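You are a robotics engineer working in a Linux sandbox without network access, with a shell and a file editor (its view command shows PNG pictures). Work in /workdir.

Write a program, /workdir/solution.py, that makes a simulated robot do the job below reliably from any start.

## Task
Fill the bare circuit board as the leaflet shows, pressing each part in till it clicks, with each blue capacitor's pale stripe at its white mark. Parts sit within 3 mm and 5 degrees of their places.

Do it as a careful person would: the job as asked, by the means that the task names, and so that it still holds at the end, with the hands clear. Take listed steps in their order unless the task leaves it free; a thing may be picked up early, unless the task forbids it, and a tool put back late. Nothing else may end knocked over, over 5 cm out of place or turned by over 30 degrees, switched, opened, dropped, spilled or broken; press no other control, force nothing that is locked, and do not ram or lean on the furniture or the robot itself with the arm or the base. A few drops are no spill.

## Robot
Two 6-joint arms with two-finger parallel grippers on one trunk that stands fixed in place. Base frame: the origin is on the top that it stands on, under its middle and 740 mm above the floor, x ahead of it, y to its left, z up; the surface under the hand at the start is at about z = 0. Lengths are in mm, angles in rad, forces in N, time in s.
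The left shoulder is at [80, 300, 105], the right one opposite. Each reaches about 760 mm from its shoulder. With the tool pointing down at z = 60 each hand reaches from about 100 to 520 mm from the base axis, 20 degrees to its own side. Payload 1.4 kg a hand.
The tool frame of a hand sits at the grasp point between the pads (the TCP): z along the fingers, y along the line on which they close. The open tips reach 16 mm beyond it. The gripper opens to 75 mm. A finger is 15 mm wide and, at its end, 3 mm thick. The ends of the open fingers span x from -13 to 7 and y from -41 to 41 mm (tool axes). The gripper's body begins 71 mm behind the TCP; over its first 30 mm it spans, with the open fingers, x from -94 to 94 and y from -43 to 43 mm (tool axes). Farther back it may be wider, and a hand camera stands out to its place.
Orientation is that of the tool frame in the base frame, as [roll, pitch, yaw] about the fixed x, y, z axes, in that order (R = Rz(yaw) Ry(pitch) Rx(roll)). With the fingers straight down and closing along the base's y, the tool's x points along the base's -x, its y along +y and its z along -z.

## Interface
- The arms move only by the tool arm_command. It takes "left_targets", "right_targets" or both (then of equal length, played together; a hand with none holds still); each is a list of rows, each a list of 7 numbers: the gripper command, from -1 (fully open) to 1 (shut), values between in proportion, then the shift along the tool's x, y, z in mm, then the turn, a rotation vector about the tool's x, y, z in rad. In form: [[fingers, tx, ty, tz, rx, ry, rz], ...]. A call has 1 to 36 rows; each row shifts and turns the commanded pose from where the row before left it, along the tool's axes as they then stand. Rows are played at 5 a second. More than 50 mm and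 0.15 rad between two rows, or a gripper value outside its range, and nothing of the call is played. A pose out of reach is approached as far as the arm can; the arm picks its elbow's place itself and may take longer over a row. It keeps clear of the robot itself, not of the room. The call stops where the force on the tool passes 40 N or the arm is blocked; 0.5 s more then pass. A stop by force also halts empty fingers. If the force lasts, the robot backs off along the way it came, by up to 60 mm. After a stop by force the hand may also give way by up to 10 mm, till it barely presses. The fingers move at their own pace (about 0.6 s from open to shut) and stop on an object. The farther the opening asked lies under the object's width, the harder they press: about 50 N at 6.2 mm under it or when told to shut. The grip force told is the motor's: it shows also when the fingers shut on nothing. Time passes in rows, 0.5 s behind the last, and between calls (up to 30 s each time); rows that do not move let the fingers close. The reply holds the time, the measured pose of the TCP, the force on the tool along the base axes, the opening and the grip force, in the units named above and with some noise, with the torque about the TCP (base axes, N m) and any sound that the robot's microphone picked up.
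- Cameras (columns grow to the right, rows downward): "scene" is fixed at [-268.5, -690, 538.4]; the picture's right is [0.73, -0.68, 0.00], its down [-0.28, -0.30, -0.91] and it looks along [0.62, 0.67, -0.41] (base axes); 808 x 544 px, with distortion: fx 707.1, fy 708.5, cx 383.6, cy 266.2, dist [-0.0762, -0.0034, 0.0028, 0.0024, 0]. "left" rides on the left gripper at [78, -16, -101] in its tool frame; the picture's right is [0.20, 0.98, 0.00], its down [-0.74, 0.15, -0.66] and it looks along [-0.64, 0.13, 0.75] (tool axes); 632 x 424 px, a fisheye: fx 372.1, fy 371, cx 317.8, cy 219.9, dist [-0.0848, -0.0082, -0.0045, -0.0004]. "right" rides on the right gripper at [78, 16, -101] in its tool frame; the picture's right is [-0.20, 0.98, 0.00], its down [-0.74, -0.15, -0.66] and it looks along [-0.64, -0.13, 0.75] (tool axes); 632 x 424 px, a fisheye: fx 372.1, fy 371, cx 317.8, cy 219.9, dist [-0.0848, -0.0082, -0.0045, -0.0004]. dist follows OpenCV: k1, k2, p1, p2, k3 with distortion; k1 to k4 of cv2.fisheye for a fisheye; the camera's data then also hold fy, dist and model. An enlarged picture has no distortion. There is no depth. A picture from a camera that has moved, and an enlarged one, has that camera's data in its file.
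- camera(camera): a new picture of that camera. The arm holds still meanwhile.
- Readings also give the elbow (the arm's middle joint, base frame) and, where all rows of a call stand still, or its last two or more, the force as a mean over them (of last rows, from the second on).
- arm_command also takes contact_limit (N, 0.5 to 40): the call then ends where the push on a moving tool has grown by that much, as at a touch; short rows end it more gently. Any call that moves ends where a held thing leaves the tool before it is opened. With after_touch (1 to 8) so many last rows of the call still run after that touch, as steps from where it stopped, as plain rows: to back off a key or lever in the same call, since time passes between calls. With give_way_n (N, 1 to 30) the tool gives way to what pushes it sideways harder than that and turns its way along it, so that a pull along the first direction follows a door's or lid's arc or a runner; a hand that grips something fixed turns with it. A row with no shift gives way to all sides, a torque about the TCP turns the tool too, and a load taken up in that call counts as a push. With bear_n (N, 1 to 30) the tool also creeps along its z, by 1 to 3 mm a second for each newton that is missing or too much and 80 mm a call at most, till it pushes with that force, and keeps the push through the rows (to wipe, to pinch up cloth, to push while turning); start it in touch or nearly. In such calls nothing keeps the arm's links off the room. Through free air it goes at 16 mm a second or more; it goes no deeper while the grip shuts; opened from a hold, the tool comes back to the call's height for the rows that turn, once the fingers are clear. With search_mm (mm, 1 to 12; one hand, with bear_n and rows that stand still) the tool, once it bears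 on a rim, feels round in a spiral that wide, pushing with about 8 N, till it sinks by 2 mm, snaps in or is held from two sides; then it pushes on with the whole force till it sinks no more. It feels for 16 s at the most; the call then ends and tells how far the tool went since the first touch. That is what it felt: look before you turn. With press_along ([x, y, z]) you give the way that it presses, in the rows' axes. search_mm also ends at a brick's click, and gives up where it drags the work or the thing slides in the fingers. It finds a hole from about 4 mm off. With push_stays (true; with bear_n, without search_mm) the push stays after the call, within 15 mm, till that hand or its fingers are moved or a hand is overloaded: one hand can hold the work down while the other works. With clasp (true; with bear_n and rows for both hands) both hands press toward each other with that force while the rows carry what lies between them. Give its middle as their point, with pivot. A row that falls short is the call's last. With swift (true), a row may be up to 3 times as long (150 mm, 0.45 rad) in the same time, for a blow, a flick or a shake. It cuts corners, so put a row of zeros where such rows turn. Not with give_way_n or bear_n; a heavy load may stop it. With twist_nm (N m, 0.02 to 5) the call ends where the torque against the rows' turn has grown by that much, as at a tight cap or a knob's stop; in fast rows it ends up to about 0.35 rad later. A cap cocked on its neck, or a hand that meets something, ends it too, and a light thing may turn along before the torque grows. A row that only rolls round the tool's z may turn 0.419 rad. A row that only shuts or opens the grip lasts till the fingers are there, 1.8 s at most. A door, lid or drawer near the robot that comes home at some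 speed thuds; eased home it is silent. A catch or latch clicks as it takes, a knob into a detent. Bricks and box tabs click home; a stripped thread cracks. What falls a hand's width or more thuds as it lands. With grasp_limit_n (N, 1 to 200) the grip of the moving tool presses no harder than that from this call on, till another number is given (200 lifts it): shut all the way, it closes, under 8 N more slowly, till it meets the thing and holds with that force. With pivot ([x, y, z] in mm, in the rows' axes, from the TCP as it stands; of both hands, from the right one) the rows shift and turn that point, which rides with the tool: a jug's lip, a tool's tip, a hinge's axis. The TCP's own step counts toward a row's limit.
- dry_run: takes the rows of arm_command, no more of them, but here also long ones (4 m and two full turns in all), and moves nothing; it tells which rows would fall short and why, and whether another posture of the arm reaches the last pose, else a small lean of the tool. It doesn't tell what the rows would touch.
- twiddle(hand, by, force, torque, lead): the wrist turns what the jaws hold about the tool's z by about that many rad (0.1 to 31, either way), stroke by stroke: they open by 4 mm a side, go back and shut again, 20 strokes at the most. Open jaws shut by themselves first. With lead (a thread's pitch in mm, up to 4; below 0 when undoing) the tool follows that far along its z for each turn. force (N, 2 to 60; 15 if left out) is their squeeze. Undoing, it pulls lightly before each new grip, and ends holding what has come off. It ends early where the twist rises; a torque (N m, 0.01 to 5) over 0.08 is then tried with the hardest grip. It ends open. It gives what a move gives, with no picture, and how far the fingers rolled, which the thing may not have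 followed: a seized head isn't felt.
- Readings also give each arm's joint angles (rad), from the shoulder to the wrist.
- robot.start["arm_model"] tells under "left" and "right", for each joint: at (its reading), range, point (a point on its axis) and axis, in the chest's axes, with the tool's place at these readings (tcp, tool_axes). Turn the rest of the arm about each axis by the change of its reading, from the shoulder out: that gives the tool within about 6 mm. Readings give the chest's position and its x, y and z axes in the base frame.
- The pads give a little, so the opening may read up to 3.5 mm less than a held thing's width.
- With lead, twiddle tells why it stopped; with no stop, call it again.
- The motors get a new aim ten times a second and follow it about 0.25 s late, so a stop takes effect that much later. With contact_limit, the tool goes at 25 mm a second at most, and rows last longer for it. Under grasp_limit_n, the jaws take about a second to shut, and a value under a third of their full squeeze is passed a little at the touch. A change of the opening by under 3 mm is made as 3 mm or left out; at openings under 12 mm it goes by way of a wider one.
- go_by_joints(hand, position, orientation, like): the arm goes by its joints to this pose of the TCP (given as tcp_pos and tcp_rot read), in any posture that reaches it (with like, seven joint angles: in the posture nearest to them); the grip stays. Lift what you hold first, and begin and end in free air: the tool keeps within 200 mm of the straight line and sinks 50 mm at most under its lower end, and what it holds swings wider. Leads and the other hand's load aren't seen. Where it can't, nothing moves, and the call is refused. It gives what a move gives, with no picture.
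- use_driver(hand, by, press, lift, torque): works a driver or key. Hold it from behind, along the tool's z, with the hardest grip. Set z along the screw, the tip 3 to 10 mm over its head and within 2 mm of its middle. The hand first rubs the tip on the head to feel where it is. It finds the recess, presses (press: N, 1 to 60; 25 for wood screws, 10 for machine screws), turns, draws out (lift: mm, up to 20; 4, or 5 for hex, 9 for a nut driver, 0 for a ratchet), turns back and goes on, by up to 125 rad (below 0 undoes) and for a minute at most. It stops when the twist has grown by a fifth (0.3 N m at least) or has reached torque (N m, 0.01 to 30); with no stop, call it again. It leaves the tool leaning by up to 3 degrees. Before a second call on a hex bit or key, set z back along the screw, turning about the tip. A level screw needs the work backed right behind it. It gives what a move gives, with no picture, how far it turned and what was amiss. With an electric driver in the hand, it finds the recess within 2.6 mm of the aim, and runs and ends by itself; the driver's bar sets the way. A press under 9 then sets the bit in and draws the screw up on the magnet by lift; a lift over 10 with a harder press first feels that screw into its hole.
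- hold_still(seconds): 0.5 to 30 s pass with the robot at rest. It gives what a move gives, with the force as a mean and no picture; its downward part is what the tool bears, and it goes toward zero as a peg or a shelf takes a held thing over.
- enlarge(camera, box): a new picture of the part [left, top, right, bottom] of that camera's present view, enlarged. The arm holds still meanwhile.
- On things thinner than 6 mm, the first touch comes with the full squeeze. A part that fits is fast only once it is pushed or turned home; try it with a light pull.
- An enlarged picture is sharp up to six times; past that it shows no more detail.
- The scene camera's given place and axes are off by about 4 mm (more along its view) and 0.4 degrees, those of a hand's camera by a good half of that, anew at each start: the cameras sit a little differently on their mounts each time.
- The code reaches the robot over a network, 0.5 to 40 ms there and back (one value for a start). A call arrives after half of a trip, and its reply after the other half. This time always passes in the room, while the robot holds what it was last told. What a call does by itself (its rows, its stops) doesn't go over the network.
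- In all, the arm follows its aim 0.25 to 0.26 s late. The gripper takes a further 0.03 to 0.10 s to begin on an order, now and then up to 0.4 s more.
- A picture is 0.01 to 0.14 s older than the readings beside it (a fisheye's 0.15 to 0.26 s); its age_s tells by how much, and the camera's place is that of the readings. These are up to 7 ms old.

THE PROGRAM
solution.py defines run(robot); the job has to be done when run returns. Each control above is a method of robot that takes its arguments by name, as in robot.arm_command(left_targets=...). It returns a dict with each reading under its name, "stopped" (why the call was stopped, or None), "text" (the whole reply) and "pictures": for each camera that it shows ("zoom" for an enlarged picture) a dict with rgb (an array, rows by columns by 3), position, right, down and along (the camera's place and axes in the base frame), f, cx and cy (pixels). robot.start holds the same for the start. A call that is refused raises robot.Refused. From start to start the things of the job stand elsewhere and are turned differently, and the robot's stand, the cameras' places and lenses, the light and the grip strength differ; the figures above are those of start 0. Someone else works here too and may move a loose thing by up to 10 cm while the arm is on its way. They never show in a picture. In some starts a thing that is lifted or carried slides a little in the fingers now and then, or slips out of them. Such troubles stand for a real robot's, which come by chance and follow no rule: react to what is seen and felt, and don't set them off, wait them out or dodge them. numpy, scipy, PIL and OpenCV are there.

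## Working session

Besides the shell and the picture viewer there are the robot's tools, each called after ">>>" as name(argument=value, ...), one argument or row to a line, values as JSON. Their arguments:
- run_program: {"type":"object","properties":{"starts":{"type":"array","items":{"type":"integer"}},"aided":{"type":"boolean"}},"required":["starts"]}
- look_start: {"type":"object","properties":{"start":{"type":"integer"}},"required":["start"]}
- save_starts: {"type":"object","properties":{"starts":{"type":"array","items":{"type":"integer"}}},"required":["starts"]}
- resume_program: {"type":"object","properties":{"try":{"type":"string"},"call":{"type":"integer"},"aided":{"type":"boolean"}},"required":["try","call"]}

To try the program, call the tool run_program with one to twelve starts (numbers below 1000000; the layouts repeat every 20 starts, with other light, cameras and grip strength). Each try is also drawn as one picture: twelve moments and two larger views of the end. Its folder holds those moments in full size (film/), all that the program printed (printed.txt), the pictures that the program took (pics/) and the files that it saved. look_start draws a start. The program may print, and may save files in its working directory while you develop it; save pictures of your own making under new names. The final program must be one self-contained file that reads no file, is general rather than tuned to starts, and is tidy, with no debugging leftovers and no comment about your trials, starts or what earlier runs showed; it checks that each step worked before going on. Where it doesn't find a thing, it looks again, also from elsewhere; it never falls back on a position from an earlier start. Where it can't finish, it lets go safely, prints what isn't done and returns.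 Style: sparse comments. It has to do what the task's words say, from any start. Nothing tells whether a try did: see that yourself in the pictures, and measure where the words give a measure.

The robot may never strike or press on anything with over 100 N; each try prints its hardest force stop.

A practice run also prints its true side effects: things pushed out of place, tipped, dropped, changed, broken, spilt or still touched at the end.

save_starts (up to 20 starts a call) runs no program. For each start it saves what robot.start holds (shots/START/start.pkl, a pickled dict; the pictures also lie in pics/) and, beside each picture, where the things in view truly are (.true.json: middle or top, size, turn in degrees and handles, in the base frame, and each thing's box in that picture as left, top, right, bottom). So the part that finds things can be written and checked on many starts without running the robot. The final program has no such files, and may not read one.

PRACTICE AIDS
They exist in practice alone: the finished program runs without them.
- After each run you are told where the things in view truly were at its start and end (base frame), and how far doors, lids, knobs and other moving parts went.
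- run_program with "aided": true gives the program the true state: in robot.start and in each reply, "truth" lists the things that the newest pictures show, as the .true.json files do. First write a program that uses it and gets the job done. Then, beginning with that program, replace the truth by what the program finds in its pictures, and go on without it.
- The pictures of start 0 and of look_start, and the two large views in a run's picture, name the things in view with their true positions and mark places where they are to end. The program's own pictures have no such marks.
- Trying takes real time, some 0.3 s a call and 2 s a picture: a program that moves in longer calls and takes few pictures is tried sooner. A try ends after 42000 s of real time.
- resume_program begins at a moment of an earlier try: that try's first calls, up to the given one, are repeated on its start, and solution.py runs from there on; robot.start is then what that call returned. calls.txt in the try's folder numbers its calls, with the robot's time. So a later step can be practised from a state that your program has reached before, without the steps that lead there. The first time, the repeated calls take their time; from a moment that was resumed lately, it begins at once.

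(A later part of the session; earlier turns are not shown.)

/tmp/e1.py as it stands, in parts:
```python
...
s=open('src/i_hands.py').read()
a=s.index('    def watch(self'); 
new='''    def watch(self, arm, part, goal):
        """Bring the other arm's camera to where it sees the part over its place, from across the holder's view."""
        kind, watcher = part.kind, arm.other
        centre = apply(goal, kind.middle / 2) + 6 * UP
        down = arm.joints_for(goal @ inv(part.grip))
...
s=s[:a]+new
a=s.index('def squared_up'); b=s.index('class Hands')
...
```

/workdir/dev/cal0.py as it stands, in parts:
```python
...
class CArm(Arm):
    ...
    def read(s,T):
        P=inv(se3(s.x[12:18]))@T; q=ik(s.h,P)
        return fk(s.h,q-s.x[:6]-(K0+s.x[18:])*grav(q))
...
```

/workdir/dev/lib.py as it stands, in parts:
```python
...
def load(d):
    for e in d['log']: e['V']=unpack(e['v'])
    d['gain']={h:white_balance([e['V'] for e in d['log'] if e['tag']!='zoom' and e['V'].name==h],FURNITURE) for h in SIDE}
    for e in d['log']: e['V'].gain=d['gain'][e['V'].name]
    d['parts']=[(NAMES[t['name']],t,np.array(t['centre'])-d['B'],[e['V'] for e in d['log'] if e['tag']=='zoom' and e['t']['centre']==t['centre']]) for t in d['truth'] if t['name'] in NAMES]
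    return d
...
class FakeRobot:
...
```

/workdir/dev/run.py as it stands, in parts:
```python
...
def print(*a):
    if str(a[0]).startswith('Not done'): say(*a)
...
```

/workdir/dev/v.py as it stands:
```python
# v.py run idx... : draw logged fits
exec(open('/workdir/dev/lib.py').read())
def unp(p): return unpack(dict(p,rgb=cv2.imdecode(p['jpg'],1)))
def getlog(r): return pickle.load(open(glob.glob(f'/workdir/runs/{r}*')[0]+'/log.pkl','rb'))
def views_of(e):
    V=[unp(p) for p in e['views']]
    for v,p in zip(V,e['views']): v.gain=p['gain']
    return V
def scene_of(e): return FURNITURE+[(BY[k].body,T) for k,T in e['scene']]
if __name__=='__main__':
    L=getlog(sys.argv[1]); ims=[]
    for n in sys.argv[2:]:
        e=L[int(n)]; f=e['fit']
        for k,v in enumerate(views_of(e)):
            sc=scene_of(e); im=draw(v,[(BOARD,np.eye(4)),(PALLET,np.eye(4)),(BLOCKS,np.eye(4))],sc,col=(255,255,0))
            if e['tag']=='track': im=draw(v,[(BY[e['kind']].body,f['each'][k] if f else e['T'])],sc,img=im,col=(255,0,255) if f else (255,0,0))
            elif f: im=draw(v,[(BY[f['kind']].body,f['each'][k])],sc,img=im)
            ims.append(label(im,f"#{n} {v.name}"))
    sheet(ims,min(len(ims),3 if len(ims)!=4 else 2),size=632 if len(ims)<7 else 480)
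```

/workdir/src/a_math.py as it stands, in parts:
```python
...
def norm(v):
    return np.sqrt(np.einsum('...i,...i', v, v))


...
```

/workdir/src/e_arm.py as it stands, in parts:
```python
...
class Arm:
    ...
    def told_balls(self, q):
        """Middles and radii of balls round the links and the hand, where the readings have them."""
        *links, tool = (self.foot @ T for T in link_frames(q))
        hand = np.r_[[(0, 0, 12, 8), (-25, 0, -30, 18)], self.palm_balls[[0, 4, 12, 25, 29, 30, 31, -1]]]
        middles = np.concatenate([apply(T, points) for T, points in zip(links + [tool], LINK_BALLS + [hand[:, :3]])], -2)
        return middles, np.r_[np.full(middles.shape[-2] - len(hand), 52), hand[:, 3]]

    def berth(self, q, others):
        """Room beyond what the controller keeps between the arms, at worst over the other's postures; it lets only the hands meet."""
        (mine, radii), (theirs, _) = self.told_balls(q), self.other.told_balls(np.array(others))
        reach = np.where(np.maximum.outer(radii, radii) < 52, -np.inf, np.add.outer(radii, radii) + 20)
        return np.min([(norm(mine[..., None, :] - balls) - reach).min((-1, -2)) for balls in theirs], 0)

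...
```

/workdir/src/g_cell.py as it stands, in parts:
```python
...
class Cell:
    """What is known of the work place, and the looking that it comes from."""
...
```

```bash
cd /workdir && cat src/e_arm.py
```

```text
# ---------------------------------------------------------------- the arms

OPEN = 75.
STRETCHED = .8
SAG = np.array([0, .8, -.7, 5.5, 6, 0]) * 1e-3
BACKLASH = np.array([2.3, .25, .25, .25, .5, .5]) * 1e-3
STICTION = np.array([3.5, 5, 7, 7, 4, 4]) * 1e-3
# The errors of an arm: its joints' offsets, its camera's mount, the controller's own correction, its sag, and its foot's place.
ERROR_SPREAD = np.r_[[.04] * 6, [2.5] * 3, [.005] * 3, 2, 3, 4, .01, .02, .015, [5e-4] * 3, 2e-3, 3e-3, 1e-3, 150, 150]
UNMODELLED = np.diag(np.repeat([.35, .0013], 3) ** 2)
ROOM = Body([lathe([(60, 0), (60, 75)], 'other', sides=10), box(60, 60, (0, 700), 'other'),
             box((780, 900), 2000, (0, 900), 'other'), box((0, 900), (580, 900), (0, 220), 'other')])


class Setback(Exception):
    """A step did not work out; the job looks again and goes on from what it then finds."""


class Balked(Setback):
    """The robot would not go on, to keep clear of itself."""


def weight_torques(q):
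    upper = q[..., 1]
    fore = upper + q[..., 2] - np.pi / 2
    hand = fore + q[..., 3] - np.pi / 2
    wrist = -(.87 + .88 * np.cos(q[..., 4])) * np.sin(hand)
    elbow = wrist + 5.4 * np.cos(fore) + 1.6 * np.sin(fore)
    return np.stack([0 * upper, elbow + 9.1 * np.sin(upper), elbow, wrist, -.6 * np.sin(q[..., 4]) * np.cos(hand), 0 * upper], -1)


def between(A, B, step=20., swing=.1):
    """Poses along the straight line from A to B, without A."""
    spin = log6(inv(A) @ B)[3:]
    count = int(max(1, np.ceil(norm(B[:3, 3] - A[:3, 3]) / step), np.ceil(norm(spin) / swing)))
    share = np.arange(1, count + 1)[:, None] / count
    poses = A @ exp6(share * np.r_[0, 0, 0, spin])
    poses[:, :3, 3] = A[:3, 3] + share * (B[:3, 3] - A[:3, 3])
    return poses


def densify(path, step=40., swing=.135):
    """Joint positions along a path, without its start, close enough together to be rows."""
    if slack(np.array(path)).min() < -.15:
        raise Setback('an arm cannot go that way')
    out = []
    for a, b in zip(path, path[1:]):
        poses = forward(np.linspace(a, b, 13))
        count = np.ceil(12 * max(norm(np.diff(poses[:, :3, 3], axis=0)).max() / step,
                                 angle_between(poses[1:], poses[:-1]).max() / swing, 1e-3))
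        out += list(np.linspace(a, b, int(count) + 1)[1:])
    return np.array(out)


def told_pose(picture):
    return pose(Rotation.from_matrix(np.array([picture[k] for k in ('right', 'down', 'along')]).T).as_matrix(), picture['position'])


def finger_pairs(opening, count=None):
    """Points on both fingers in the tool's frame, for each opening."""
    points = FINGER_POINTS[:count] + np.multiply.outer(opening, [[0, .5, 0]])
    return np.concatenate([points, points * (1, -1, 1)], -2)


class Arm:
    """One arm: its readings, its calibration against the board, its moves and its camera."""

    def __init__(self, robot, name):
        self.robot, self.name, self.side, self.other = robot, name, SIDE[name], None
        self.foot = pose(position=np.array(robot.start['chest position']) + (60, 300 * self.side, 0))
        self.base = shift(-380) @ self.foot
        self.errors, self.doubt, self.sightings = 0 * ERROR_SPREAD, np.diag(ERROR_SPREAD ** 2), []
        self.motors = self.q = None
        self.note(robot.start)
        self.aim, self.command, self.adrift, self.trail = self.q, forward(self.q), False, []
        self.opening, self.load, self.clicks = OPEN, None, 0
        self.home = np.array([.12 * self.side, -.05, 1.45, 1., 0, 0])
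        picture = robot.start['pictures'][name]
        self.mount = inv(self.foot @ forward(self.q)) @ told_pose(picture)
        self.palm, self.palm_balls = palm(self.mount)
        self.wide, self.gain = View(picture), np.ones(3)

    def note(self, reply):
        j = self.joints = reply[self.name + '_joint angles']
        q = np.array([-self.side * j[0], j[1], j[3], j[4], self.side * (j[5] - np.pi / 2), self.side * j[6]])
        miss = reply[self.name + '_tcp_pos'] - (self.foot @ forward(q))[:3, 3]
        self.turn_motors(q + np.linalg.pinv(jacobian(q)[:3]) @ miss)
        self.width, self.force = reply[self.name + '_width'], np.array(reply[self.name + '_contact_force'])

    def turn_motors(self, motors):
        """The links trail the motors by their backlash."""
        self.motors, self.q = motors, motors if self.q is None else np.clip(self.q, motors - BACKLASH, motors + BACKLASH)

    @property
    def parked(self):
        return np.abs(self.aim - self.home).max() < .02

    # -- where things truly are

    def true_joints(self, q, errors):
        """The controller makes up for the offsets by one motion of the tool, as far as a small change of the joints gives it."""
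        change = joint_rates(q, errors[..., 12:18] + (errors[..., 2:3] + errors[..., 3:4]) * (232, 0, 0, 0, 0, 0))
        q = q + change / np.maximum(np.abs(change).max(-1, keepdims=True) / .15, 1)
        torques = weight_torques(q)
        return q + errors[..., :6] + (SAG + errors[..., 18:24]) * torques + 1.3e-3 * np.tanh(10 * torques) * (0, 0, 0, 1, 1, 0)

    @property
    def stand(self):
        return shift(*self.errors[24:]) @ self.base

    def tool_at(self, q):
        return self.stand @ forward(self.true_joints(q, self.errors))

    @property
    def tool(self):
        return self.tool_at(self.q)

    def lens(self, errors=None):
        errors = self.errors if errors is None else errors
        return pose(position=errors[..., 6:9]) @ self.mount @ exp6(errors[..., 6:12] * [0, 0, 0, 1, 1, 1])

    def joints_for(self, T):
        true = backward(inv(self.stand) @ T)
        q = true - self.errors[:6]
        for _ in range(5):
            q = q + true - self.true_joints(q, self.errors)
        return q

    def camera_slopes(self, q):
        """The camera's poses at these joint readings, and how each calibration error moves them."""
        errors = self.errors + 1e-5 * np.eye(len(self.errors) + 1, len(self.errors), -1)
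        cameras = shift(*errors[:, 24:].T) @ self.base @ forward(self.true_joints(q[:, None], errors)) @ self.lens(errors)
        return cameras[:, 0], np.swapaxes(twist_at(cameras[:, :1, :3, 3], cameras[:, 1:] @ inv(cameras[:, :1])), 1, 2) / 1e-5

    def learn(self, view, information):
        """Fit the joint offsets, the stand and the camera's mount to all the camera poses seen so far."""
        self.sightings.append((view.q, view.T, information @ np.linalg.inv(np.eye(6) + UNMODELLED @ information)))
        q, seen, weights = map(np.array, zip(*self.sightings))
        trust = np.ones(len(q))
        for step in range(4):
            cameras, slopes = self.camera_slopes(q)
            miss = twist_at(cameras[:, :3, 3], seen @ inv(cameras))
            if step > 1:
                trust = 1 / (1 + np.einsum('ni,nij,nj->n', miss, weights, miss) / 25)
            weighted = np.swapaxes(slopes, 1, 2) @ weights * trust[:, None, None]
            self.doubt = np.linalg.inv((weighted @ slopes).sum(0) + np.diag(ERROR_SPREAD ** -2))
            self.errors = self.errors + self.doubt @ ((weighted @ miss[..., None]).sum(0)[:, 0] - self.errors / ERROR_SPREAD ** 2)

    # -- what the arm takes up

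    def hand_bodies(self, T, opening):
        return [(FINGERS[s], T @ shift(y=s * opening / 2)) for s in (1, -1)] + [(self.palm, T)]

    def bodies(self, q=None, opening=None):
        *links, tool = (self.stand @ T for T in link_frames(self.true_joints(self.q if q is None else q, self.errors)))
        links[0] = links[0] @ shift(-20)
        return list(zip(LINKS, links)) + self.hand_bodies(tool, self.width if opening is None else opening)

    def carried(self):
        return [(self.load.kind.body, self.tool @ self.load.grip)] if self.load else []

    def hand_balls(self, opening):
        return np.concatenate([finger_pairs(opening), self.palm_balls[:, :3]]), np.r_[np.zeros(2 * len(FINGER_POINTS)), self.palm_balls[:, 3]]

    def body_gap(self, q, scene, most=15.):
        """Room that the links have in the scene, and that the hand has from its own arm."""
        frames = link_frames(self.true_joints(q, self.errors))
        balls = np.concatenate([apply(self.stand @ T, points) for T, points in zip(frames, LINK_BALLS)], -2)
        gap = clearance(scene, balls, 52, most)
        points, radii = self.hand_balls(40)
        for body, T in zip(LINKS[:2], (frames[0] @ shift(-20), frames[1])):
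            gap = np.minimum(gap, clearance([(body, np.eye(4))], apply(inv(T) @ frames[-1], points[::3]), radii[::3] + 10, most))
        return gap

    def told_balls(self, q):
        """Middles and radii of balls round the links and the hand, where the readings have them."""
        *links, tool = (self.foot @ T for T in link_frames(q))
        hand = np.r_[[(0, 0, 12, 8), (-25, 0, -30, 18)], self.palm_balls[[0, 4, 12, 25, 29, 30, 31, -1]]]
        middles = np.concatenate([apply(T, points) for T, points in zip(links + [tool], LINK_BALLS + [hand[:, :3]])], -2)
        return middles, np.r_[np.full(middles.shape[-2] - len(hand), 52), hand[:, 3]]

    def berth(self, q, others):
        """Room beyond what the controller keeps between the arms, at worst over the other's postures; it lets only the hands meet."""
        (mine, radii), (theirs, _) = self.told_balls(q), self.other.told_balls(np.array(others))
        reach = np.where(np.maximum.outer(radii, radii) < 52, -np.inf, np.add.outer(radii, radii) + 20)
        return np.min([(norm(mine[..., None, :] - balls) - reach).min((-1, -2)) for balls in theirs], 0)

    def gap(self, q, scene, most=15., as_now=True):
        points, radii = self.hand_balls(max(self.opening, self.width) if as_now else 40)
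        if self.load and as_now:
            extra = apply(self.load.grip, self.load.kind.points)
            points, radii = np.concatenate([points, extra]), np.r_[radii, np.zeros(len(extra))]
        gap = np.minimum(clearance(scene, apply(self.tool_at(q), points), radii, most), self.body_gap(q, scene, most))
        return np.minimum(gap, self.berth(q, [self.other.q, self.other.aim])) if as_now else gap

    # -- moving

    def play(self, qs, **options):
        """Send joint positions as rows."""
        qs = densify([self.aim, *np.clip(qs, LOW + .002, HIGH - .002)], 46, .142)
        for at in range(0, len(qs), 36):
            chunk, rows, command = qs[at:at + 36], [], self.command
            for T in forward(chunk):
                # The controller rounds each row, so the next row makes up for it.
                step = log6(inv(command) @ T)
                rows.append([1 - 2 * self.opening / OPEN, *step[:3].round(1).tolist(), *step[3:].round(4).tolist()])
                command = command @ exp6(rows[-1][1:])
            reply = self.robot.arm_command(**{self.name + '_targets': rows}, **options)
            short = re.search(r'out of reach\D*(\d*)', reply['text'])
            for q in chunk[:-1] if not (reply['stopped'] or short) else []:
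                self.turn_motors(np.clip(self.motors, q - 2 * STICTION, q + 2 * STICTION))
            self.note(reply)
            self.other.note(reply)
            passed, self.aim, self.command = [self.aim, *chunk], chunk[-1], command
            self.clicks += any(word in line for line in reply['text'].splitlines() if 'heard' in line for word in ('snap', 'click'))
            if reply['stopped'] or short:
                row = 0 if reply['stopped'] else min(int(short[1] or 0), len(chunk))
                way = np.linspace(*passed[row - 1:row + 1], 20) if row else [self.motors]
                self.aim = min(way, key=lambda q: norm(q - self.motors))
                self.command, self.adrift = forward(self.aim), True
                raise (Setback(f"the {self.name} arm stopped: {reply['stopped']}") if reply['stopped'] else
                       Balked(f'the {self.name} arm could not reach'))

    def reset_command(self):
        """After a stop the commanded pose is known only roughly; this sets it outright."""
        T = self.foot @ self.command
        try:
            self.note(self.robot.go_by_joints(hand=self.name, position=T[:3, 3].tolist(), like=list(self.joints),
                                              orientation=Rotation.from_matrix(T[:3, :3]).as_euler('xyz').tolist()))
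            self.adrift = False
        except self.robot.Refused:
            pass

    def follow(self, path, step=40.):
        qs = list(densify([self.aim, *path], step))
        last = [self.aim, *qs][-2]
        self.play(qs[:-1] + [.35 * last + .65 * qs[-1], .08 * last + .92 * qs[-1], qs[-1], qs[-1]])

    def glide(self, T, step=8.):
        """Go in a straight line, with the command ahead of each joint by its friction."""
        path = self.joints_for(between(self.tool, T, step))
        if slack(path).min() < -.02:
            raise Setback(f'the {self.name} arm cannot go that way')
        self.follow(path + .8 * STICTION * np.clip((path[-1] - self.q) / .003, -1, 1))

    def away(self, T, move, pivot=np.zeros(3)):
        """Joint positions from a pose along a straight move; where the wrist runs out, the tool leans about the pivot."""
        pivot, path, least = apply(T, pivot), [], 0
        axis = unit(np.cross(pivot - self.stand[:3, 3], UP))
        leaning = about(pivot, np.outer(np.radians(np.arange(0, 45, 2)), np.r_[0, 0, 0, axis])) @ T
        for step in np.linspace(0, move, int(norm(move) / 9) + 2):
            options = self.joints_for(pose(position=step) @ leaning[least:least + 5])
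            good = np.flatnonzero(slack(options) > .02)
            if not len(good):
                break
            path.append(options[good[0]])
            least += good[0]
        return path

    def set_opening(self, opening):
        self.opening = float(np.clip(opening, 0, OPEN))
        self.play([self.aim] * 5)

    def route(self, goal, scene, margin=14.):
        """Joint positions to pass on a free way to the goal, or None."""
        ends = self.gap(np.array([self.q, goal]), scene, margin)

        def free(a, b):
            qs = densify([a, b], 14, .09)
            places = self.tool_at(qs)[:, :3, 3]
            allowed = [gap - 1 + .15 * norm(places - self.tool_at(q)[:3, 3]) for gap, q in zip(ends, (self.q, goal))]
            return (self.gap(qs, scene, margin) >= np.minimum(np.minimum(*allowed), margin - 1)).all()

        def raised(q):
            T = self.tool_at(q)
            options = [q, *self.joints_for(np.array([shift(z=50) @ T, T @ shift(z=-50)])),
                       q - (0, .15, .05, 0, 0, 0), q - (0, .35, .15, 0, 0, 0), q - (0, .6, .1, 0, 0, 0)]
            return [o for o in options if slack(o) > 0 or o is q]

        def length(path):
            return norm(np.diff([self.q, *path], axis=0) * (1, 1, 1, .5, .4, .3)).sum()

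        known = {}

        def passable(path):
            for a, b in zip([self.q, *path], path):
                key = a.tobytes() + b.tobytes()
                if key not in known:
                    known[key] = np.array_equal(a, b) or free(a, b)
                if not known[key]:
                    return False
            return True

        pairs = sorted(([a, b, goal] for a in raised(self.q) for b in raised(goal)), key=length)
        detours = (self.q + goal) / 2 + RANDOM.normal(0, 1, (200, 6)) * (.4, .4, .4, .4, .4, .6) - (0, .3, .1, 0, 0, 0)
        detours = detours[slack(detours) > .05]
        detours = detours[self.gap(detours, scene, margin) >= margin][:12]
        longer = sorted(([a, via, b, goal] for a, b, _ in pairs for via in detours), key=length)
        return next(filter(passable, pairs + [[*self.trail[-2::-1], goal]] + longer), None)

    def travel(self, goal, scene, path=None):
        for berth in (20, 40, 60):
            path = path or self.route(goal, scene) or self.route(goal, scene, 8)
            if path is None:
                break
            try:
                self.trail = [self.q] + [q for q, before in zip(path, [None, *path]) if q is not before and q is not self.q]
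                self.follow(self.trail[1:])
                return self.adrift and self.reset_command()
            except Balked:
                path = None
                scene = scene + [(body, pose(position=offset) @ T) for body, T in self.other.bodies()[2:]
                                 for offset in berth * np.vstack([np.eye(3), -np.eye(3)])]
        raise Setback(f'the {self.name} arm has no free way')

    def settle(self, T, point=np.zeros(3), within=.7):
        """Work against the joints' friction till a point of the tool is where the pose T has it."""
        goal, levers = self.joints_for(T), np.maximum(norm(jacobian(self.q, point)[:3].T), 60)
        for leeway in (1, 1, 1.2, 1.5, 1.8, 2.2, 2.6, 3):
            if norm(apply(self.tool, point) - apply(T, point)) < within * leeway and angle_between(self.tool, T) < .015 * leeway:
                break
            miss, ahead = goal - self.q, self.aim - self.q
            push = np.sign(miss) * np.maximum(np.sign(miss) * ahead, .6 * STICTION) + .8 * miss
            self.play([self.q + np.where(np.abs(miss) * levers > .5 * within * leeway, np.clip(push, -.025, .025), .7 * ahead)] * 2)
        return norm(apply(self.tool, point) - apply(T, point))

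    # -- looking

    def outlooks(self, targets, distance, elevation, count=4000):
        """Joint positions that show a target above the fingers, with the direction that each looks from."""
        around, up = RANDOM.uniform(0, 2 * np.pi, count), np.radians(RANDOM.uniform(*elevation, count))
        targets = np.atleast_2d(targets)[RANDOM.integers(len(np.atleast_2d(targets)), size=count)]
        cameras = (pose(position=targets) @ turn(Z, around) @ turn(Y, np.pi / 2 + up) @ shift(z=-RANDOM.uniform(*distance, count))
                   @ turn(Z, RANDOM.uniform(-np.pi, np.pi, count)) @ turn(Y, RANDOM.uniform(-.25, .25, count))
                   @ turn(X, -RANDOM.uniform(.28, .38, count)))
        q = self.joints_for(cameras @ inv(self.lens()))
        keep = (slack(q) > .08) & (q[:, 1] > -1) & (q[:, 2] > STRETCHED)
        return q[keep], cameras[keep]

    def look(self, point=None, radius=None):
        """A wide picture, or an enlarged one of a ball."""
        if point is None:
            picture = self.robot.camera(camera=self.name)['pictures'][self.name]
        else:
            local = apply(inv(self.tool @ self.lens()), point)
            centre, half = self.wide.project_local(local), np.clip(self.wide.focus[0] * radius / norm(local), 40, 200)
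            centre = np.clip(centre, half / 2, self.wide.size - half / 2)
            bounds = np.r_[np.maximum(centre - half, 0), np.minimum(centre + half, self.wide.size - 1)]
            picture = self.robot.enlarge(camera=self.name, box=[int(v) for v in bounds])['pictures']['zoom']
        self.turn_motors(backward(inv(self.foot) @ told_pose(picture) @ inv(self.mount)))
        view = View(picture, self.tool @ self.lens(), self.hand_bodies(inv(self.lens()), self.width)[:2] + [(RAILS, inv(self.lens()))],
                    self.bodies()[:2] + self.other.bodies())
        slopes = self.camera_slopes(self.q[None])[1][0]
        view.sureness = np.linalg.inv(slopes @ self.doubt @ slopes.T + 2 * UNMODELLED)
        view.name, view.gain, view.q = self.name, self.gain, self.q
        return view
```

```bash
cd /workdir && ls runs/*/log.pkl runs/*/ck.pkl 2>/dev/null | tr '\n' ' '; grep -h "would meet" runs/036_start113/trace.txt | cut -c1-170 | head -4; cat dev/berth.py | head -30; cat > dev/t1.py <<'E'
exec(open('/workdir/dev/lib.py').read())
import re
c=Cell(FakeRobot(0)); A={a.name:a for a in c.arms}
names=['up80','up140','up200','up264','f0','f60','f120','f180','f245','w0-74','w0-30','w40-74','w40-30','tip','fing','p0','p4','p12','p25','p29','m105','m135','cam']
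for r in ('036_start115','036_start118','036_start113'):
    M=pickle.load(open(f'runs/{r}/moves.pkl','rb')); calls=[int(l.split()[0]) for l in open(f'runs/{r}/trace.txt') if 'would meet' in l]
    print(r,calls[:12])
    for call in calls[:1]+calls[3:4]+calls[5:6]:
        nxt=[m for m in M if m[0]>call and m[1]==('right' if '118' in r else 'left')][0]; arm=A[nxt[1]]; q=nxt[3]
        oq=[m for m in M if m[0]<call and m[1]!=arm.name][-1][3]
        mine,rad=arm.told_balls(q); th,_=arm.other.told_balls(oq); D=norm(mine[:,None]-th)-rad[:,None]-rad; i,j=np.unravel_index(D.argmin(),D.shape)
        print(' ',call,nxt[0],q,'berth',arm.berth(q[None],[oq]),names[i],names[j],mine[i],th[j]); k=(norm(mine[:,:2])-rad).argmin(); print('     trunk',names[k],mine[k],rad[k],'| cam',mine[-1],'tip',mine[13],'m135',mine[-2])
E
python dev/t1.py; python -c "
import pickle;s=pickle.load(open('/workdir/shots/0/start.pkl','rb'));print(s['arm_model']['right'])" | cut -c1-1500
```

```text
runs/008_start8/log.pkl runs/015_start3/log.pkl runs/015_start8/log.pkl runs/016_start8/log.pkl runs/021_start0/ck.pkl runs/021_start0/log.pkl runs/022_start0/ck.pkl runs/022_start0/log.pkl runs/023_start0/ck.pkl runs/023_start3/ck.pkl runs/024_start0/ck.pkl runs/024_start0/log.pkl runs/026_start46/ck.pkl runs/032_start100/ck.pkl runs/032_start100/log.pkl runs/033_start100/ck.pkl runs/034_start100/ck.pkl runs/034_start100/log.pkl 183    ! left None ['left hand out of reach, approached as far as the arm can: row 2 (row 2: the arm would meet the other arm; short by 7.0 mm and 0.0 rad)']
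213    ! left None ["left hand out of reach, approached as far as the arm can: row 1 (row 1: the arm would meet the robot's body; short by 3.0 mm and 0.0 rad)"]
233    ! left None ['left hand out of reach, approached as far as the arm can: row 2 (row 2: the arm would meet the other arm; short by 4.0 mm and 0.0 rad)']
254    ! left None ['left hand out of reach, approached as far as the arm can: row 3 (row 3: the arm would meet the other arm; short by 3.0 mm and 0.0 rad)']
__name__='x'; exec(open('/workdir/dev/v.py').read())
import re
np.set_printoptions(precision=0,suppress=True,linewidth=220)
for d in sorted(glob.glob('runs/029_*')+glob.glob('runs/030_*')):
    r=d.split('/')[-1]
    balks=[(int(l.split()[0]),l.split()[2],int(re.search(r'row (\d+)',l)[1])) for l in open(d+'/trace.txt') if 'would meet the other' in l]
    job=checkpoint(r,checkpoint(r)[-1] if r!='030_start100' else 520); arms={a.name:a for a in job.arms}
    M=pickle.load(open(d+'/moves.pkl','rb')); out=[]
    for c,n,row in balks:
        o='left' if n=='right' else 'right'
        before=[m for m in M if m[0]<c and m[1]==n][-1]; after=([m for m in M if m[0]>c and m[1]==n]+[before])[0]; other=[m for m in M if m[0]<c and m[1]==o][-1]
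        q=before[2][-1] if row<6 else after[2][0]
        out.append(arms[n].berth(q,[other[3],other[2][-1]]))
    cur={}; B={}
    for c,n,qs,m,f,who in M:
        o='left' if n=='right' else 'right'; cur[n]=m
        if o in cur: B.setdefault(who,[]).append(arms[n].berth(qs,[cur[o]]).min())
    print(r,np.array(out),{k:np.percentile(v,[0,5,20]).round() for k,v in B.items() if k in('peck','settle','follow','press')})
t=time.time(); a=job.arms[0]; qs=a.outlooks(34*UP,(170,350),(14,55),24000)[0][:4000]; t=time.time(); a.berth(qs,[a.other.q]*3); print(len(qs),time.time()-t)
036_start115 [661, 662, 663, 671, 672, 673, 681, 682, 683, 691, 692, 693]
  661 664 [-1.44  1.08  0.52  1.23  0.49  0.78] berth [-43.33] w40-74 up140 [ 134.49 -255.72  221.53] [  72.28 -301.46  244.9 ]
     trunk f60 [101.84 -12.44 281.38] 52.0 | cam [  60.33 -181.6    90.24] tip [ 188.53 -232.     36.2 ] m135 [ 145.13 -224.18  183.18]
  671 674 [-1.44  1.06  0.47  1.27  0.49  0.78] berth [-43.05] w40-74 up140 [ 133.85 -249.96  248.08] [  71.38 -301.34  244.85]
     trunk f60 [100.92  -5.01 292.06] 52.0 | cam [  59.99 -181.26  113.86] tip [ 188.57 -233.17   62.22] m135 [ 144.66 -219.83  208.65]
  673 674 [-1.44  1.06  0.47  1.27  0.49  0.78] berth [-43.05] w40-74 up140 [ 133.85 -249.96  248.08] [  71.38 -301.34  244.85]
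     trunk f60 [100.92  -5.01 292.06] 52.0 | cam [  59.99 -181.26  113.86] tip [ 188.57 -233.17   62.22] m135 [ 144.66 -219.83  208.65]
036_start118 [543, 544, 545, 550, 551, 552, 557, 558, 559, 564, 565, 566]
  543 547 [ 1.41  0.04  2.1   0.74 -0.7  -1.25] berth [157.58] w40-74 up140 [111.1   23.18 226.13] [ 73.24 301.56 244.95]
     trunk cam [47.47  3.02 86.91] 25.0 | cam [47.47  3.02 86.91] tip [191.61  -0.4   54.64] m135 [125.95 -12.17 192.82]
  550 554 [ 1.43  0.01  2.03  0.84 -0.71 -1.25] berth [156.28] w40-74 up140 [105.76  23.21 249.23] [ 73.27 301.57 244.95]
     trunk cam [ 43.31   2.3  109.84] 25.0 | cam [ 43.31   2.3  109.84] tip [187.65   0.16  78.38] m135 [121.33 -12.1  216.2 ]
  552 554 [ 1.43  0.01  2.03  0.84 -0.71 -1.25] berth [156.28] w40-74 up140 [105.76  23.21 249.23] [ 73.27 301.57 244.95]
     trunk cam [ 43.31   2.3  109.84] 25.0 | cam [ 43.31   2.3  109.84] tip [187.65   0.16  78.38] m135 [121.33 -12.1  216.2 ]
036_start113 [183, 213, 233, 254, 275, 297]
  183 184 [-1.43  0.83  0.96  1.13 -0.27 -0.74] berth [-17.45] w40-74 up140 [ 133.98 -216.27  226.48] [  72.76 -301.5   244.92]
     trunk f60 [100.31  18.34 324.83] 52.0 | cam [171.04 -83.03 119.97] tip [ 110.57 -188.17   35.22] m135 [ 121.05 -185.39  188.28]
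  254 255 [-1.43  0.83  0.94  1.14 -0.27 -0.74] berth [-17.35] w40-74 up140 [ 135.68 -216.41  230.41] [  73.13 -301.57  244.94]
     trunk f60 [101.16  18.85 325.65] 52.0 | cam [172.18 -83.31 123.48] tip [ 112.29 -189.02   39.03] m135 [ 122.69 -185.71  192.09]
  297 298 [-1.42  0.83  0.95  1.14 -0.27 -0.75] berth [-16.48] w40-74 up140 [ 136.32 -216.04  229.59] [  72.89 -301.5   244.93]
     trunk f60 [101.53  18.9  325.56] 52.0 | cam [173.52 -82.81 123.22] tip [ 113.85 -188.19   38.21] m135 [ 123.42 -185.24  191.33]
{'at': [0.00768, 0.45361, 0.0, 1.28805, 1.42279, 1.56434, 0.00593], 'range': [[-2.58309, 3.01942], [-1.53589, 2.05949], [0.0, 0.0], [0.03491, 3.05433], [-1.53589, 1.53589], [0.03491, 3.10669], [-2.05949, 2.05949]], 'point': [[60.0, -300.0, -40.9], [80.0, -299.8, 0.0], [80.0, -299.8, 0.0], [195.7, -298.9, 237.3], [447.3, -297.0, 254.8], [485.1, -296.8, 180.0], [444.8, -296.9, 145.6]], 'axis': [[0.0, 0.0, 1.0], [-0.0076, 1.0, 0.0], [0.0, 0.0, 0.0], [-0.0076, 1.0, 0.0], [-0.0076, 1.0, 0.0], [-0.9997, -0.0076, 0.0228], [-0.0229, 0.0062, -0.9997]], 'slides': [False, False, False, False, False, False, False], 'tcp': [397.8, -296.1, 15.6], 'tool_axes': [[-0.9997, -0.0017, 0.0229], [-0.0015, 1.0, 0.0063], [-0.0229, 0.0062, -0.9997]]}
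```

```bash
cd /workdir && sed -i "s/for r in ('036_start115','036_start118','036_start113')/for r in ('036_start113',)/; s/calls\[:1\]+calls\[3:4\]+calls\[5:6\]/calls[1:3]+calls[4:5]/" dev/t1.py && python dev/t1.py; grep -h "would meet" runs/036_start113/trace.txt | cut -c1-4,80-170; grep -h "would meet the robot\|would meet it" runs/0[23]*/trace.txt | cut -c1-4,80-170 | grep -v "robot's body" | head -3; grep -c "would meet" runs/03[56]*/trace.txt; awk '$1>=545 && $1<=557' runs/036_start128/trace.txt | cut -c1-200; python - <<'E'
import cv2,numpy as np
ims=[cv2.imread(f'/workdir/shots/{s}/pics/000_scene.png') for s in (0,3,8,13)]
print([i is not None for i in ims])
if ims[0] is not None: cv2.imwrite('/workdir/a.png',np.vstack([np.hstack(ims[:2]),np.hstack(ims[2:])]))
E
```

```text
036_start113 [183, 213, 233, 254, 275, 297]
  213 214 [-1.38  0.61  1.43  0.66 -0.42 -0.73] berth [4.4] p4 up80 [ 124.98 -233.15  156.22] [  75.53 -301.86  184.99]
     trunk f120 [116.5    2.97 317.9 ] 52.0 | cam [173.84 -72.72  78.47] tip [ 106.95 -194.89   28.54] m135 [ 133.59 -155.31  174.38]
  233 234 [-1.45  0.75  1.07  1.03 -0.2  -0.72] berth [-21.77] p4 up80 [ 107.07 -251.84  162.64] [  75.34 -301.76  184.98]
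     trunk f60 [ 91.65  30.75 337.3 ] 52.0 | cam [163.53 -79.66 126.06] tip [ 110.08 -190.01   43.23] m135 [ 109.99 -178.89  196.27]
  275 276 [-1.4   0.94  0.72  1.31 -0.33 -0.76] berth [-15.82] w40-74 up140 [ 149.91 -227.34  230.32] [  72.49 -301.47  244.91]
     trunk f60 [110.14   5.67 309.25] 52.0 | cam [179.96 -89.78 127.58] tip [ 114.61 -191.51   42.3 ] m135 [ 134.16 -195.01  194.45]
183 row 2 (row 2: the arm would meet the other arm; short by 7.0 mm and 0.0 rad)']
213 row 1 (row 1: the arm would meet the robot's body; short by 3.0 mm and 0.0 rad)"]
233 row 2 (row 2: the arm would meet the other arm; short by 4.0 mm and 0.0 rad)']
254 row 3 (row 3: the arm would meet the other arm; short by 3.0 mm and 0.0 rad)']
275 row 2 (row 2: the arm would meet the other arm; short by 4.0 mm and 0.0 rad)']
297 row 1 (row 1: the arm would meet the other arm; short by 4.0 mm and 0.0 rad)']
336 limit at 40 N (the readings are from after the stop); the commanded pose is now the measure
runs/035_start104/trace.txt:0
runs/035_start108/trace.txt:0
runs/035_start110/trace.txt:0
runs/035_start111/trace.txt:0
runs/036_start112/trace.txt:0
runs/036_start113/trace.txt:6
runs/036_start114/trace.txt:0
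runs/036_start115/trace.txt:27
runs/036_start118/trace.txt:28
runs/036_start128/trace.txt:0
545    fit #76 e0.54 c0.01 [ 0.4  0.9 -0.6  0.   1.7 -1.7] [ 0.5  0.9 -0.6  0.   1.7 -1.7]
545   peck [-1.6  2.3  8.1] [-1.4  2.3  8.1] [ 0.3  1.7 -1.4]  2 T(-47.0 53.0 51.0) tilt 0
548    fit #77 e0.49 c0.02 [-0.1  0.2  0.1 -0.1  0.1 -0.1] [-0.1  0.1  0.1 -0.1  0.1 -0.1]
548   peck [-0.2  0.3  6.3] [-0.1  0.3  6.3] [-0.1  0.4 -0.4]  2 T(-46.0 51.0 49.0) tilt 1
549    press [  0.  -30.5 -23.2 -39.6  15.2  -2.4] [0.6 0.5 6.1] [-46.5  49.3  37.7]
550    press [ -0.  -56.7 -47.9 -69.5  26.4  -4.1] [ 0.  -0.4  9.2] [-46.5  48.1  35.5]
552    fit #78 e0.51 c-0.00 [-0.1 -0.   0.1  0.2 -0.3  0.3] [-0.1 -0.   0.1  0.2 -0.3  0.3]
552   probe [-0.2  0.2  4.4] [-0.1  0.2  4.4] [-0.   0.2 -0.5] IN 2 T(-46.0 51.0 47.0) tilt 1
552 SETBACK the left arm has no free way
553    press [  -0.   -85.8  -64.7 -100.9   39.6   -6.2] [ 0.6 -0.1 14.8] [-47.7  46.7  32.6]
554    ! right None ['heard: snap']
554    press [  -0.1 -116.8  -74.2 -137.1   51.3   -7. ] [ 0.6  0.6 18.8] [-48.5  45.1  28. ]
555    press [ 0.  -4.7 -8.  -8.2  9.5 -6.2] [-1.6 -0.1  0.5] [-47.   49.9  33.4]
556    width right 14.9 15.0
[True, True, True, True]
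```

View /workdir/a.png

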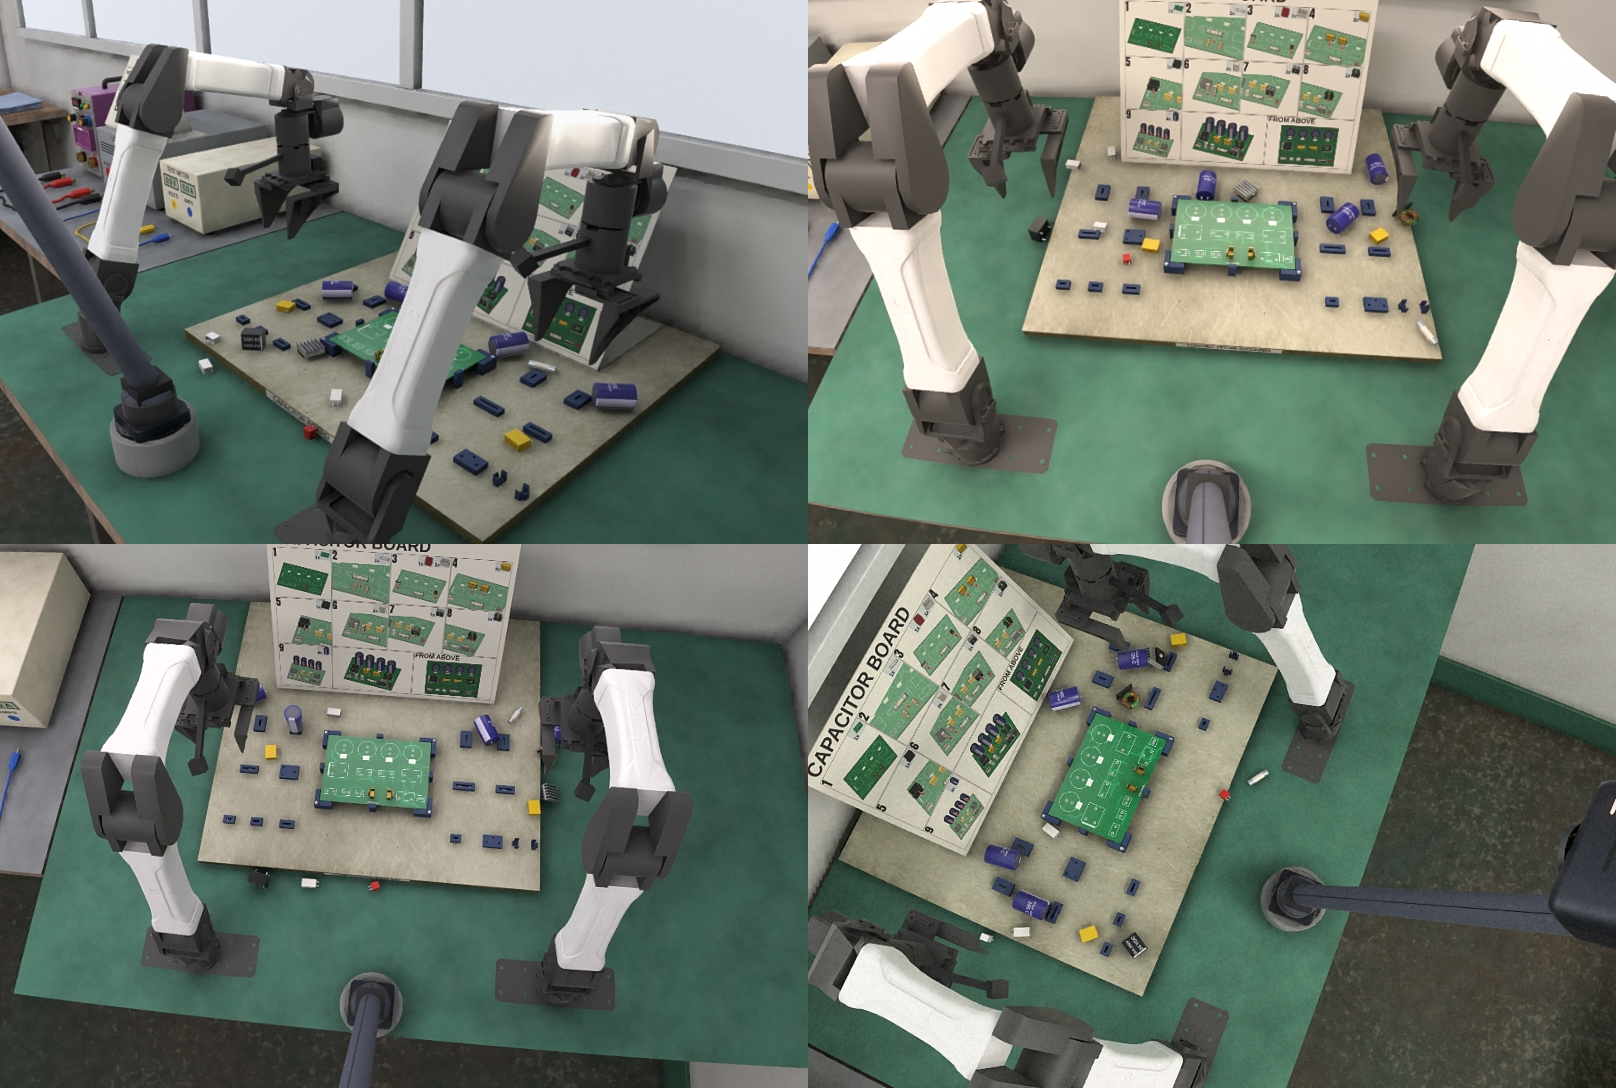

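```bash
cd /workdir && awk '$1>=558 && $1<=712' runs/036_start128/trace.txt | grep -v "settle\|sight" | cut -c1-130; echo; awk '$1>=207 && $1<=275' runs/036_start112/trace.txt | cut -c1-130
```

```text
558 plan resistor 0 l>put 2.8 21s
558  pick t=1151
561    fit #79 NONE
561 SETBACK the resistor is not where it was
561  recover t=1180
562    width left 26.0 26.0
563    width right 14.9 15.0
563  find_again t=1184
581  inspect #80 [147. 165.  21.] resistor q1.01 lead62 n3
581 plan resistor 0 None 0s
581 plan resistor 0.7 lr 9.6 1s
581  pick t=1217
583    fit #81 NONE
583 SETBACK the resistor is not where it was
583  recover t=1225
584    width left 42.5 42.4
586    width right 14.9 15.0
586  find_again t=1230
596  inspect #82 [148. 166.  21.] resistor q0.94 lead97 n3
596 plan resistor 0 None 0s
596 plan resistor 0.7 lr>put 5.3 4s
596  pick t=1250
598    fit #83 NONE
598 SETBACK the resistor is not where it was
598  recover t=1263
599    width left 42.5 42.4
601    width right 14.9 15.0
601  find_again t=1268
611  inspect #84 [148. 166.  21.] resistor q0.94 lead62 n3
611 plan resistor 0 None 0s
611 plan resistor 0.7 lr>put 4.9 5s
611  pick t=1285
613    fit #85 e0.51 c0.18 [ 1.2 -0.1  0.1  0.2 -0.2 -0.1]
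624    width left 0.0 29.4
626    fit #86 NONE
626 plan resistor 0.7 lr 6.7 0s
626  hand_over t=1314
630    fit #87 e0.66 c-0.20 [-0.3  0.3 -0.6 -0.7  0.2  0.6] [ 2.4 -0.4 -0.3 -0.8 -0.2  0.5]
637    width right 0.0 12.9
638    width left 38.4 38.4
640    fit #88 e0.74 c0.74 [ 0.1 -0.5 -0.3 -0.   0.6 -1.6]
641 plan resistor 0.7 rl>put 4.8 8s
641  hand_over t=1341
645    fit #89 e0.62 c0.11 [ 2.9  0.5  0.  -0.1 -1.4  1.1] [ 1.1  0.7 -0.1 -0.2 -1.2  1. ]
654    width left 0.0 12.7
655    width right 21.9 21.9
657    fit #90 e0.58 c-0.20 [-0.3  0.1 -0.1 -0.4  0.5 -1.5]
658 plan resistor 0.7 lr 8.3 6s
658  hand_over t=1377
662    fit #91 e0.69 c-0.16 [-1.4  0.2 -0.   0.2  0.1 -0.6] [-1.5  0.1  0.2  0.3  0.1 -0.6]
662 SETBACK the resistor has shifted in the fingers
662  recover t=1388
663    width right 22.0 21.9
664    width left 0.0 12.7
665    fit #92 e0.70 c-0.31 [-0.7 -0.   0.2  0.1  0.1 -0.2]
665 plan resistor 0.7 lr>put 4.4 4s
665  hand_over t=1392
670    fit #93 e0.59 c0.02 [-1.3 -0.8  0.1  0.6 -0.2 -0.8] [-0.7 -0.9  0.2  0.5 -0.3 -0.8]
681    width right 0.0 12.7
682    width left 21.7 21.7
684    fit #94 e0.51 c-0.36 [ 1.1  0.1 -0.1  0.3 -1.3 -0.1]
685 plan resistor 0.7 rl 5.4 1s
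685  hand_over t=1436
689    fit #95 e0.64 c0.05 [-0.2 -0.9 -0.2 -2.1  0.5 -1.6] [ 0.3 -0.4 -0.4 -1.9  0.5 -1.6]
696    width left 0.0 9.1
697    width right 21.7 21.7
699    fit #96 e0.62 c0.55 [ 0.5  1.4 -0.4  2.1  3.6  2. ]
700 plan resistor 0.7 l 3.2 0s
700  insert t=1460
708    fit #99 e0.60 c-0.09 [-0.6  0.6  0.4 -0.8  1.4 -5.1] [-0.6  0.6  0.4 -0.8  1.4 -5.1]
708   peck [0.1 1.1 8.8] [0.7 1.  8.7] [-0.8  1.6 -4.8]  2 T(-46.0 27.0 52.0) tilt 1
711    fit #100 e0.61 c0.21 [ 0.3  0.1 -0.  -0.2  0.9 -0.6] [ 0.3  0.1 -0.  -0.2  0.9 -0.6]
711   peck [-0.5 -0.9  5.7] [-0.4 -0.9  5.7] [-0.4  1.2 -0.6]  2 T(-46.0 25.0 49.0) tilt 1
712    slide [0. 0. 0.] [-0.  -0.6  0.6] [0.5 0.3 3.3]

207 plan red header 0 None 0s
207 plan red header 0.7 None 0s
207 plan red header 1.4 lr 8.1 5s
207  pick t=492
210    fit #20 e0.83 c0.52 [ 0.2  1.3  0.8 -0.6 -0.1 -0.3]
211    settle 0.6->0.6 in 0
213    settle 1.6->0.6 in 1
214    width left 0.0 8.7
216    fit #21 e0.81 c0.28 [ 0.1 -0.3  1.1 -0.1 -0.9 -0.1]
216 plan red header 0.7 None 4s
216 plan red header 1.4 lr 4.1 1s
216  hand_over t=515
220    fit #22 e0.87 c0.07 [-0.3 -1.3 -0.1  0.1  0.3 -0.1] [-0.1  0.  -0.   0.1  0.2 -0.2]
224    settle 2.2->0.7 in 3
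226    settle 1.5->0.4 in 1
227    width right 0.0 14.4
228    width right 18.4 18.6
229 SETBACK the right hand did not get hold of the red header
229  recover t=546
230    width right 18.4 18.6
231    width left 0.0 8.7
232    fit #23 e0.82 c-0.01 [-0.1  0.1  0.  -0.2  0.1 -0.1]
232 plan red header 0.7 None 4s
232 plan red header 1.4 lr 4.2 1s
232  hand_over t=548
237    fit #24 e0.87 c0.07 [-0.2 -1.5 -0.3 -0.   0.2 -0.1] [ 0.  -0.1 -0.   0.1  0.2 -0.1]
239    settle 2.3->0.7 in 1
240    settle 0.7->0.7 in 0
241    width right 0.0 14.4
242    width right 18.4 18.6
243 SETBACK the right hand did not get hold of the red header
243  recover t=579
244    width right 18.4 18.6
245    width left 0.0 8.7
246    fit #25 e0.82 c0.02 [-0.   0.1  0.  -0.2 -0.  -0. ]
246 plan red header 0.7 None 4s
246 plan red header 1.4 lr 4.7 1s
246  hand_over t=582
251    fit #26 e0.85 c0.05 [ 0.  -1.3  0.5  0.   0.1  0.2] [ 0.1 -0.3  0.1  0.   0.1  0.2]
255    settle 1.6->1.0 in 3
259    settle 1.2->0.4 in 3
260    width right 0.0 14.4
261    width right 18.4 18.6
262 SETBACK the right hand did not get hold of the red header
262  recover t=617
263    width right 18.4 18.6
264    width left 0.0 8.7
265    fit #27 e0.80 c-0.01 [ 0.  -0.   0.  -0.2  0.  -0.2]
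265  set_aside t=620
265  put_down t=620
270    settle 2.6->0.9 in 2
272    width left 17.7 17.9
274    fit #28 e0.66 c0.63 [  2.8   1.9  -1.  -23.1  19.5   0.5]
274 plan red header 0 lr 6.0 4s
274  pick t=638
```

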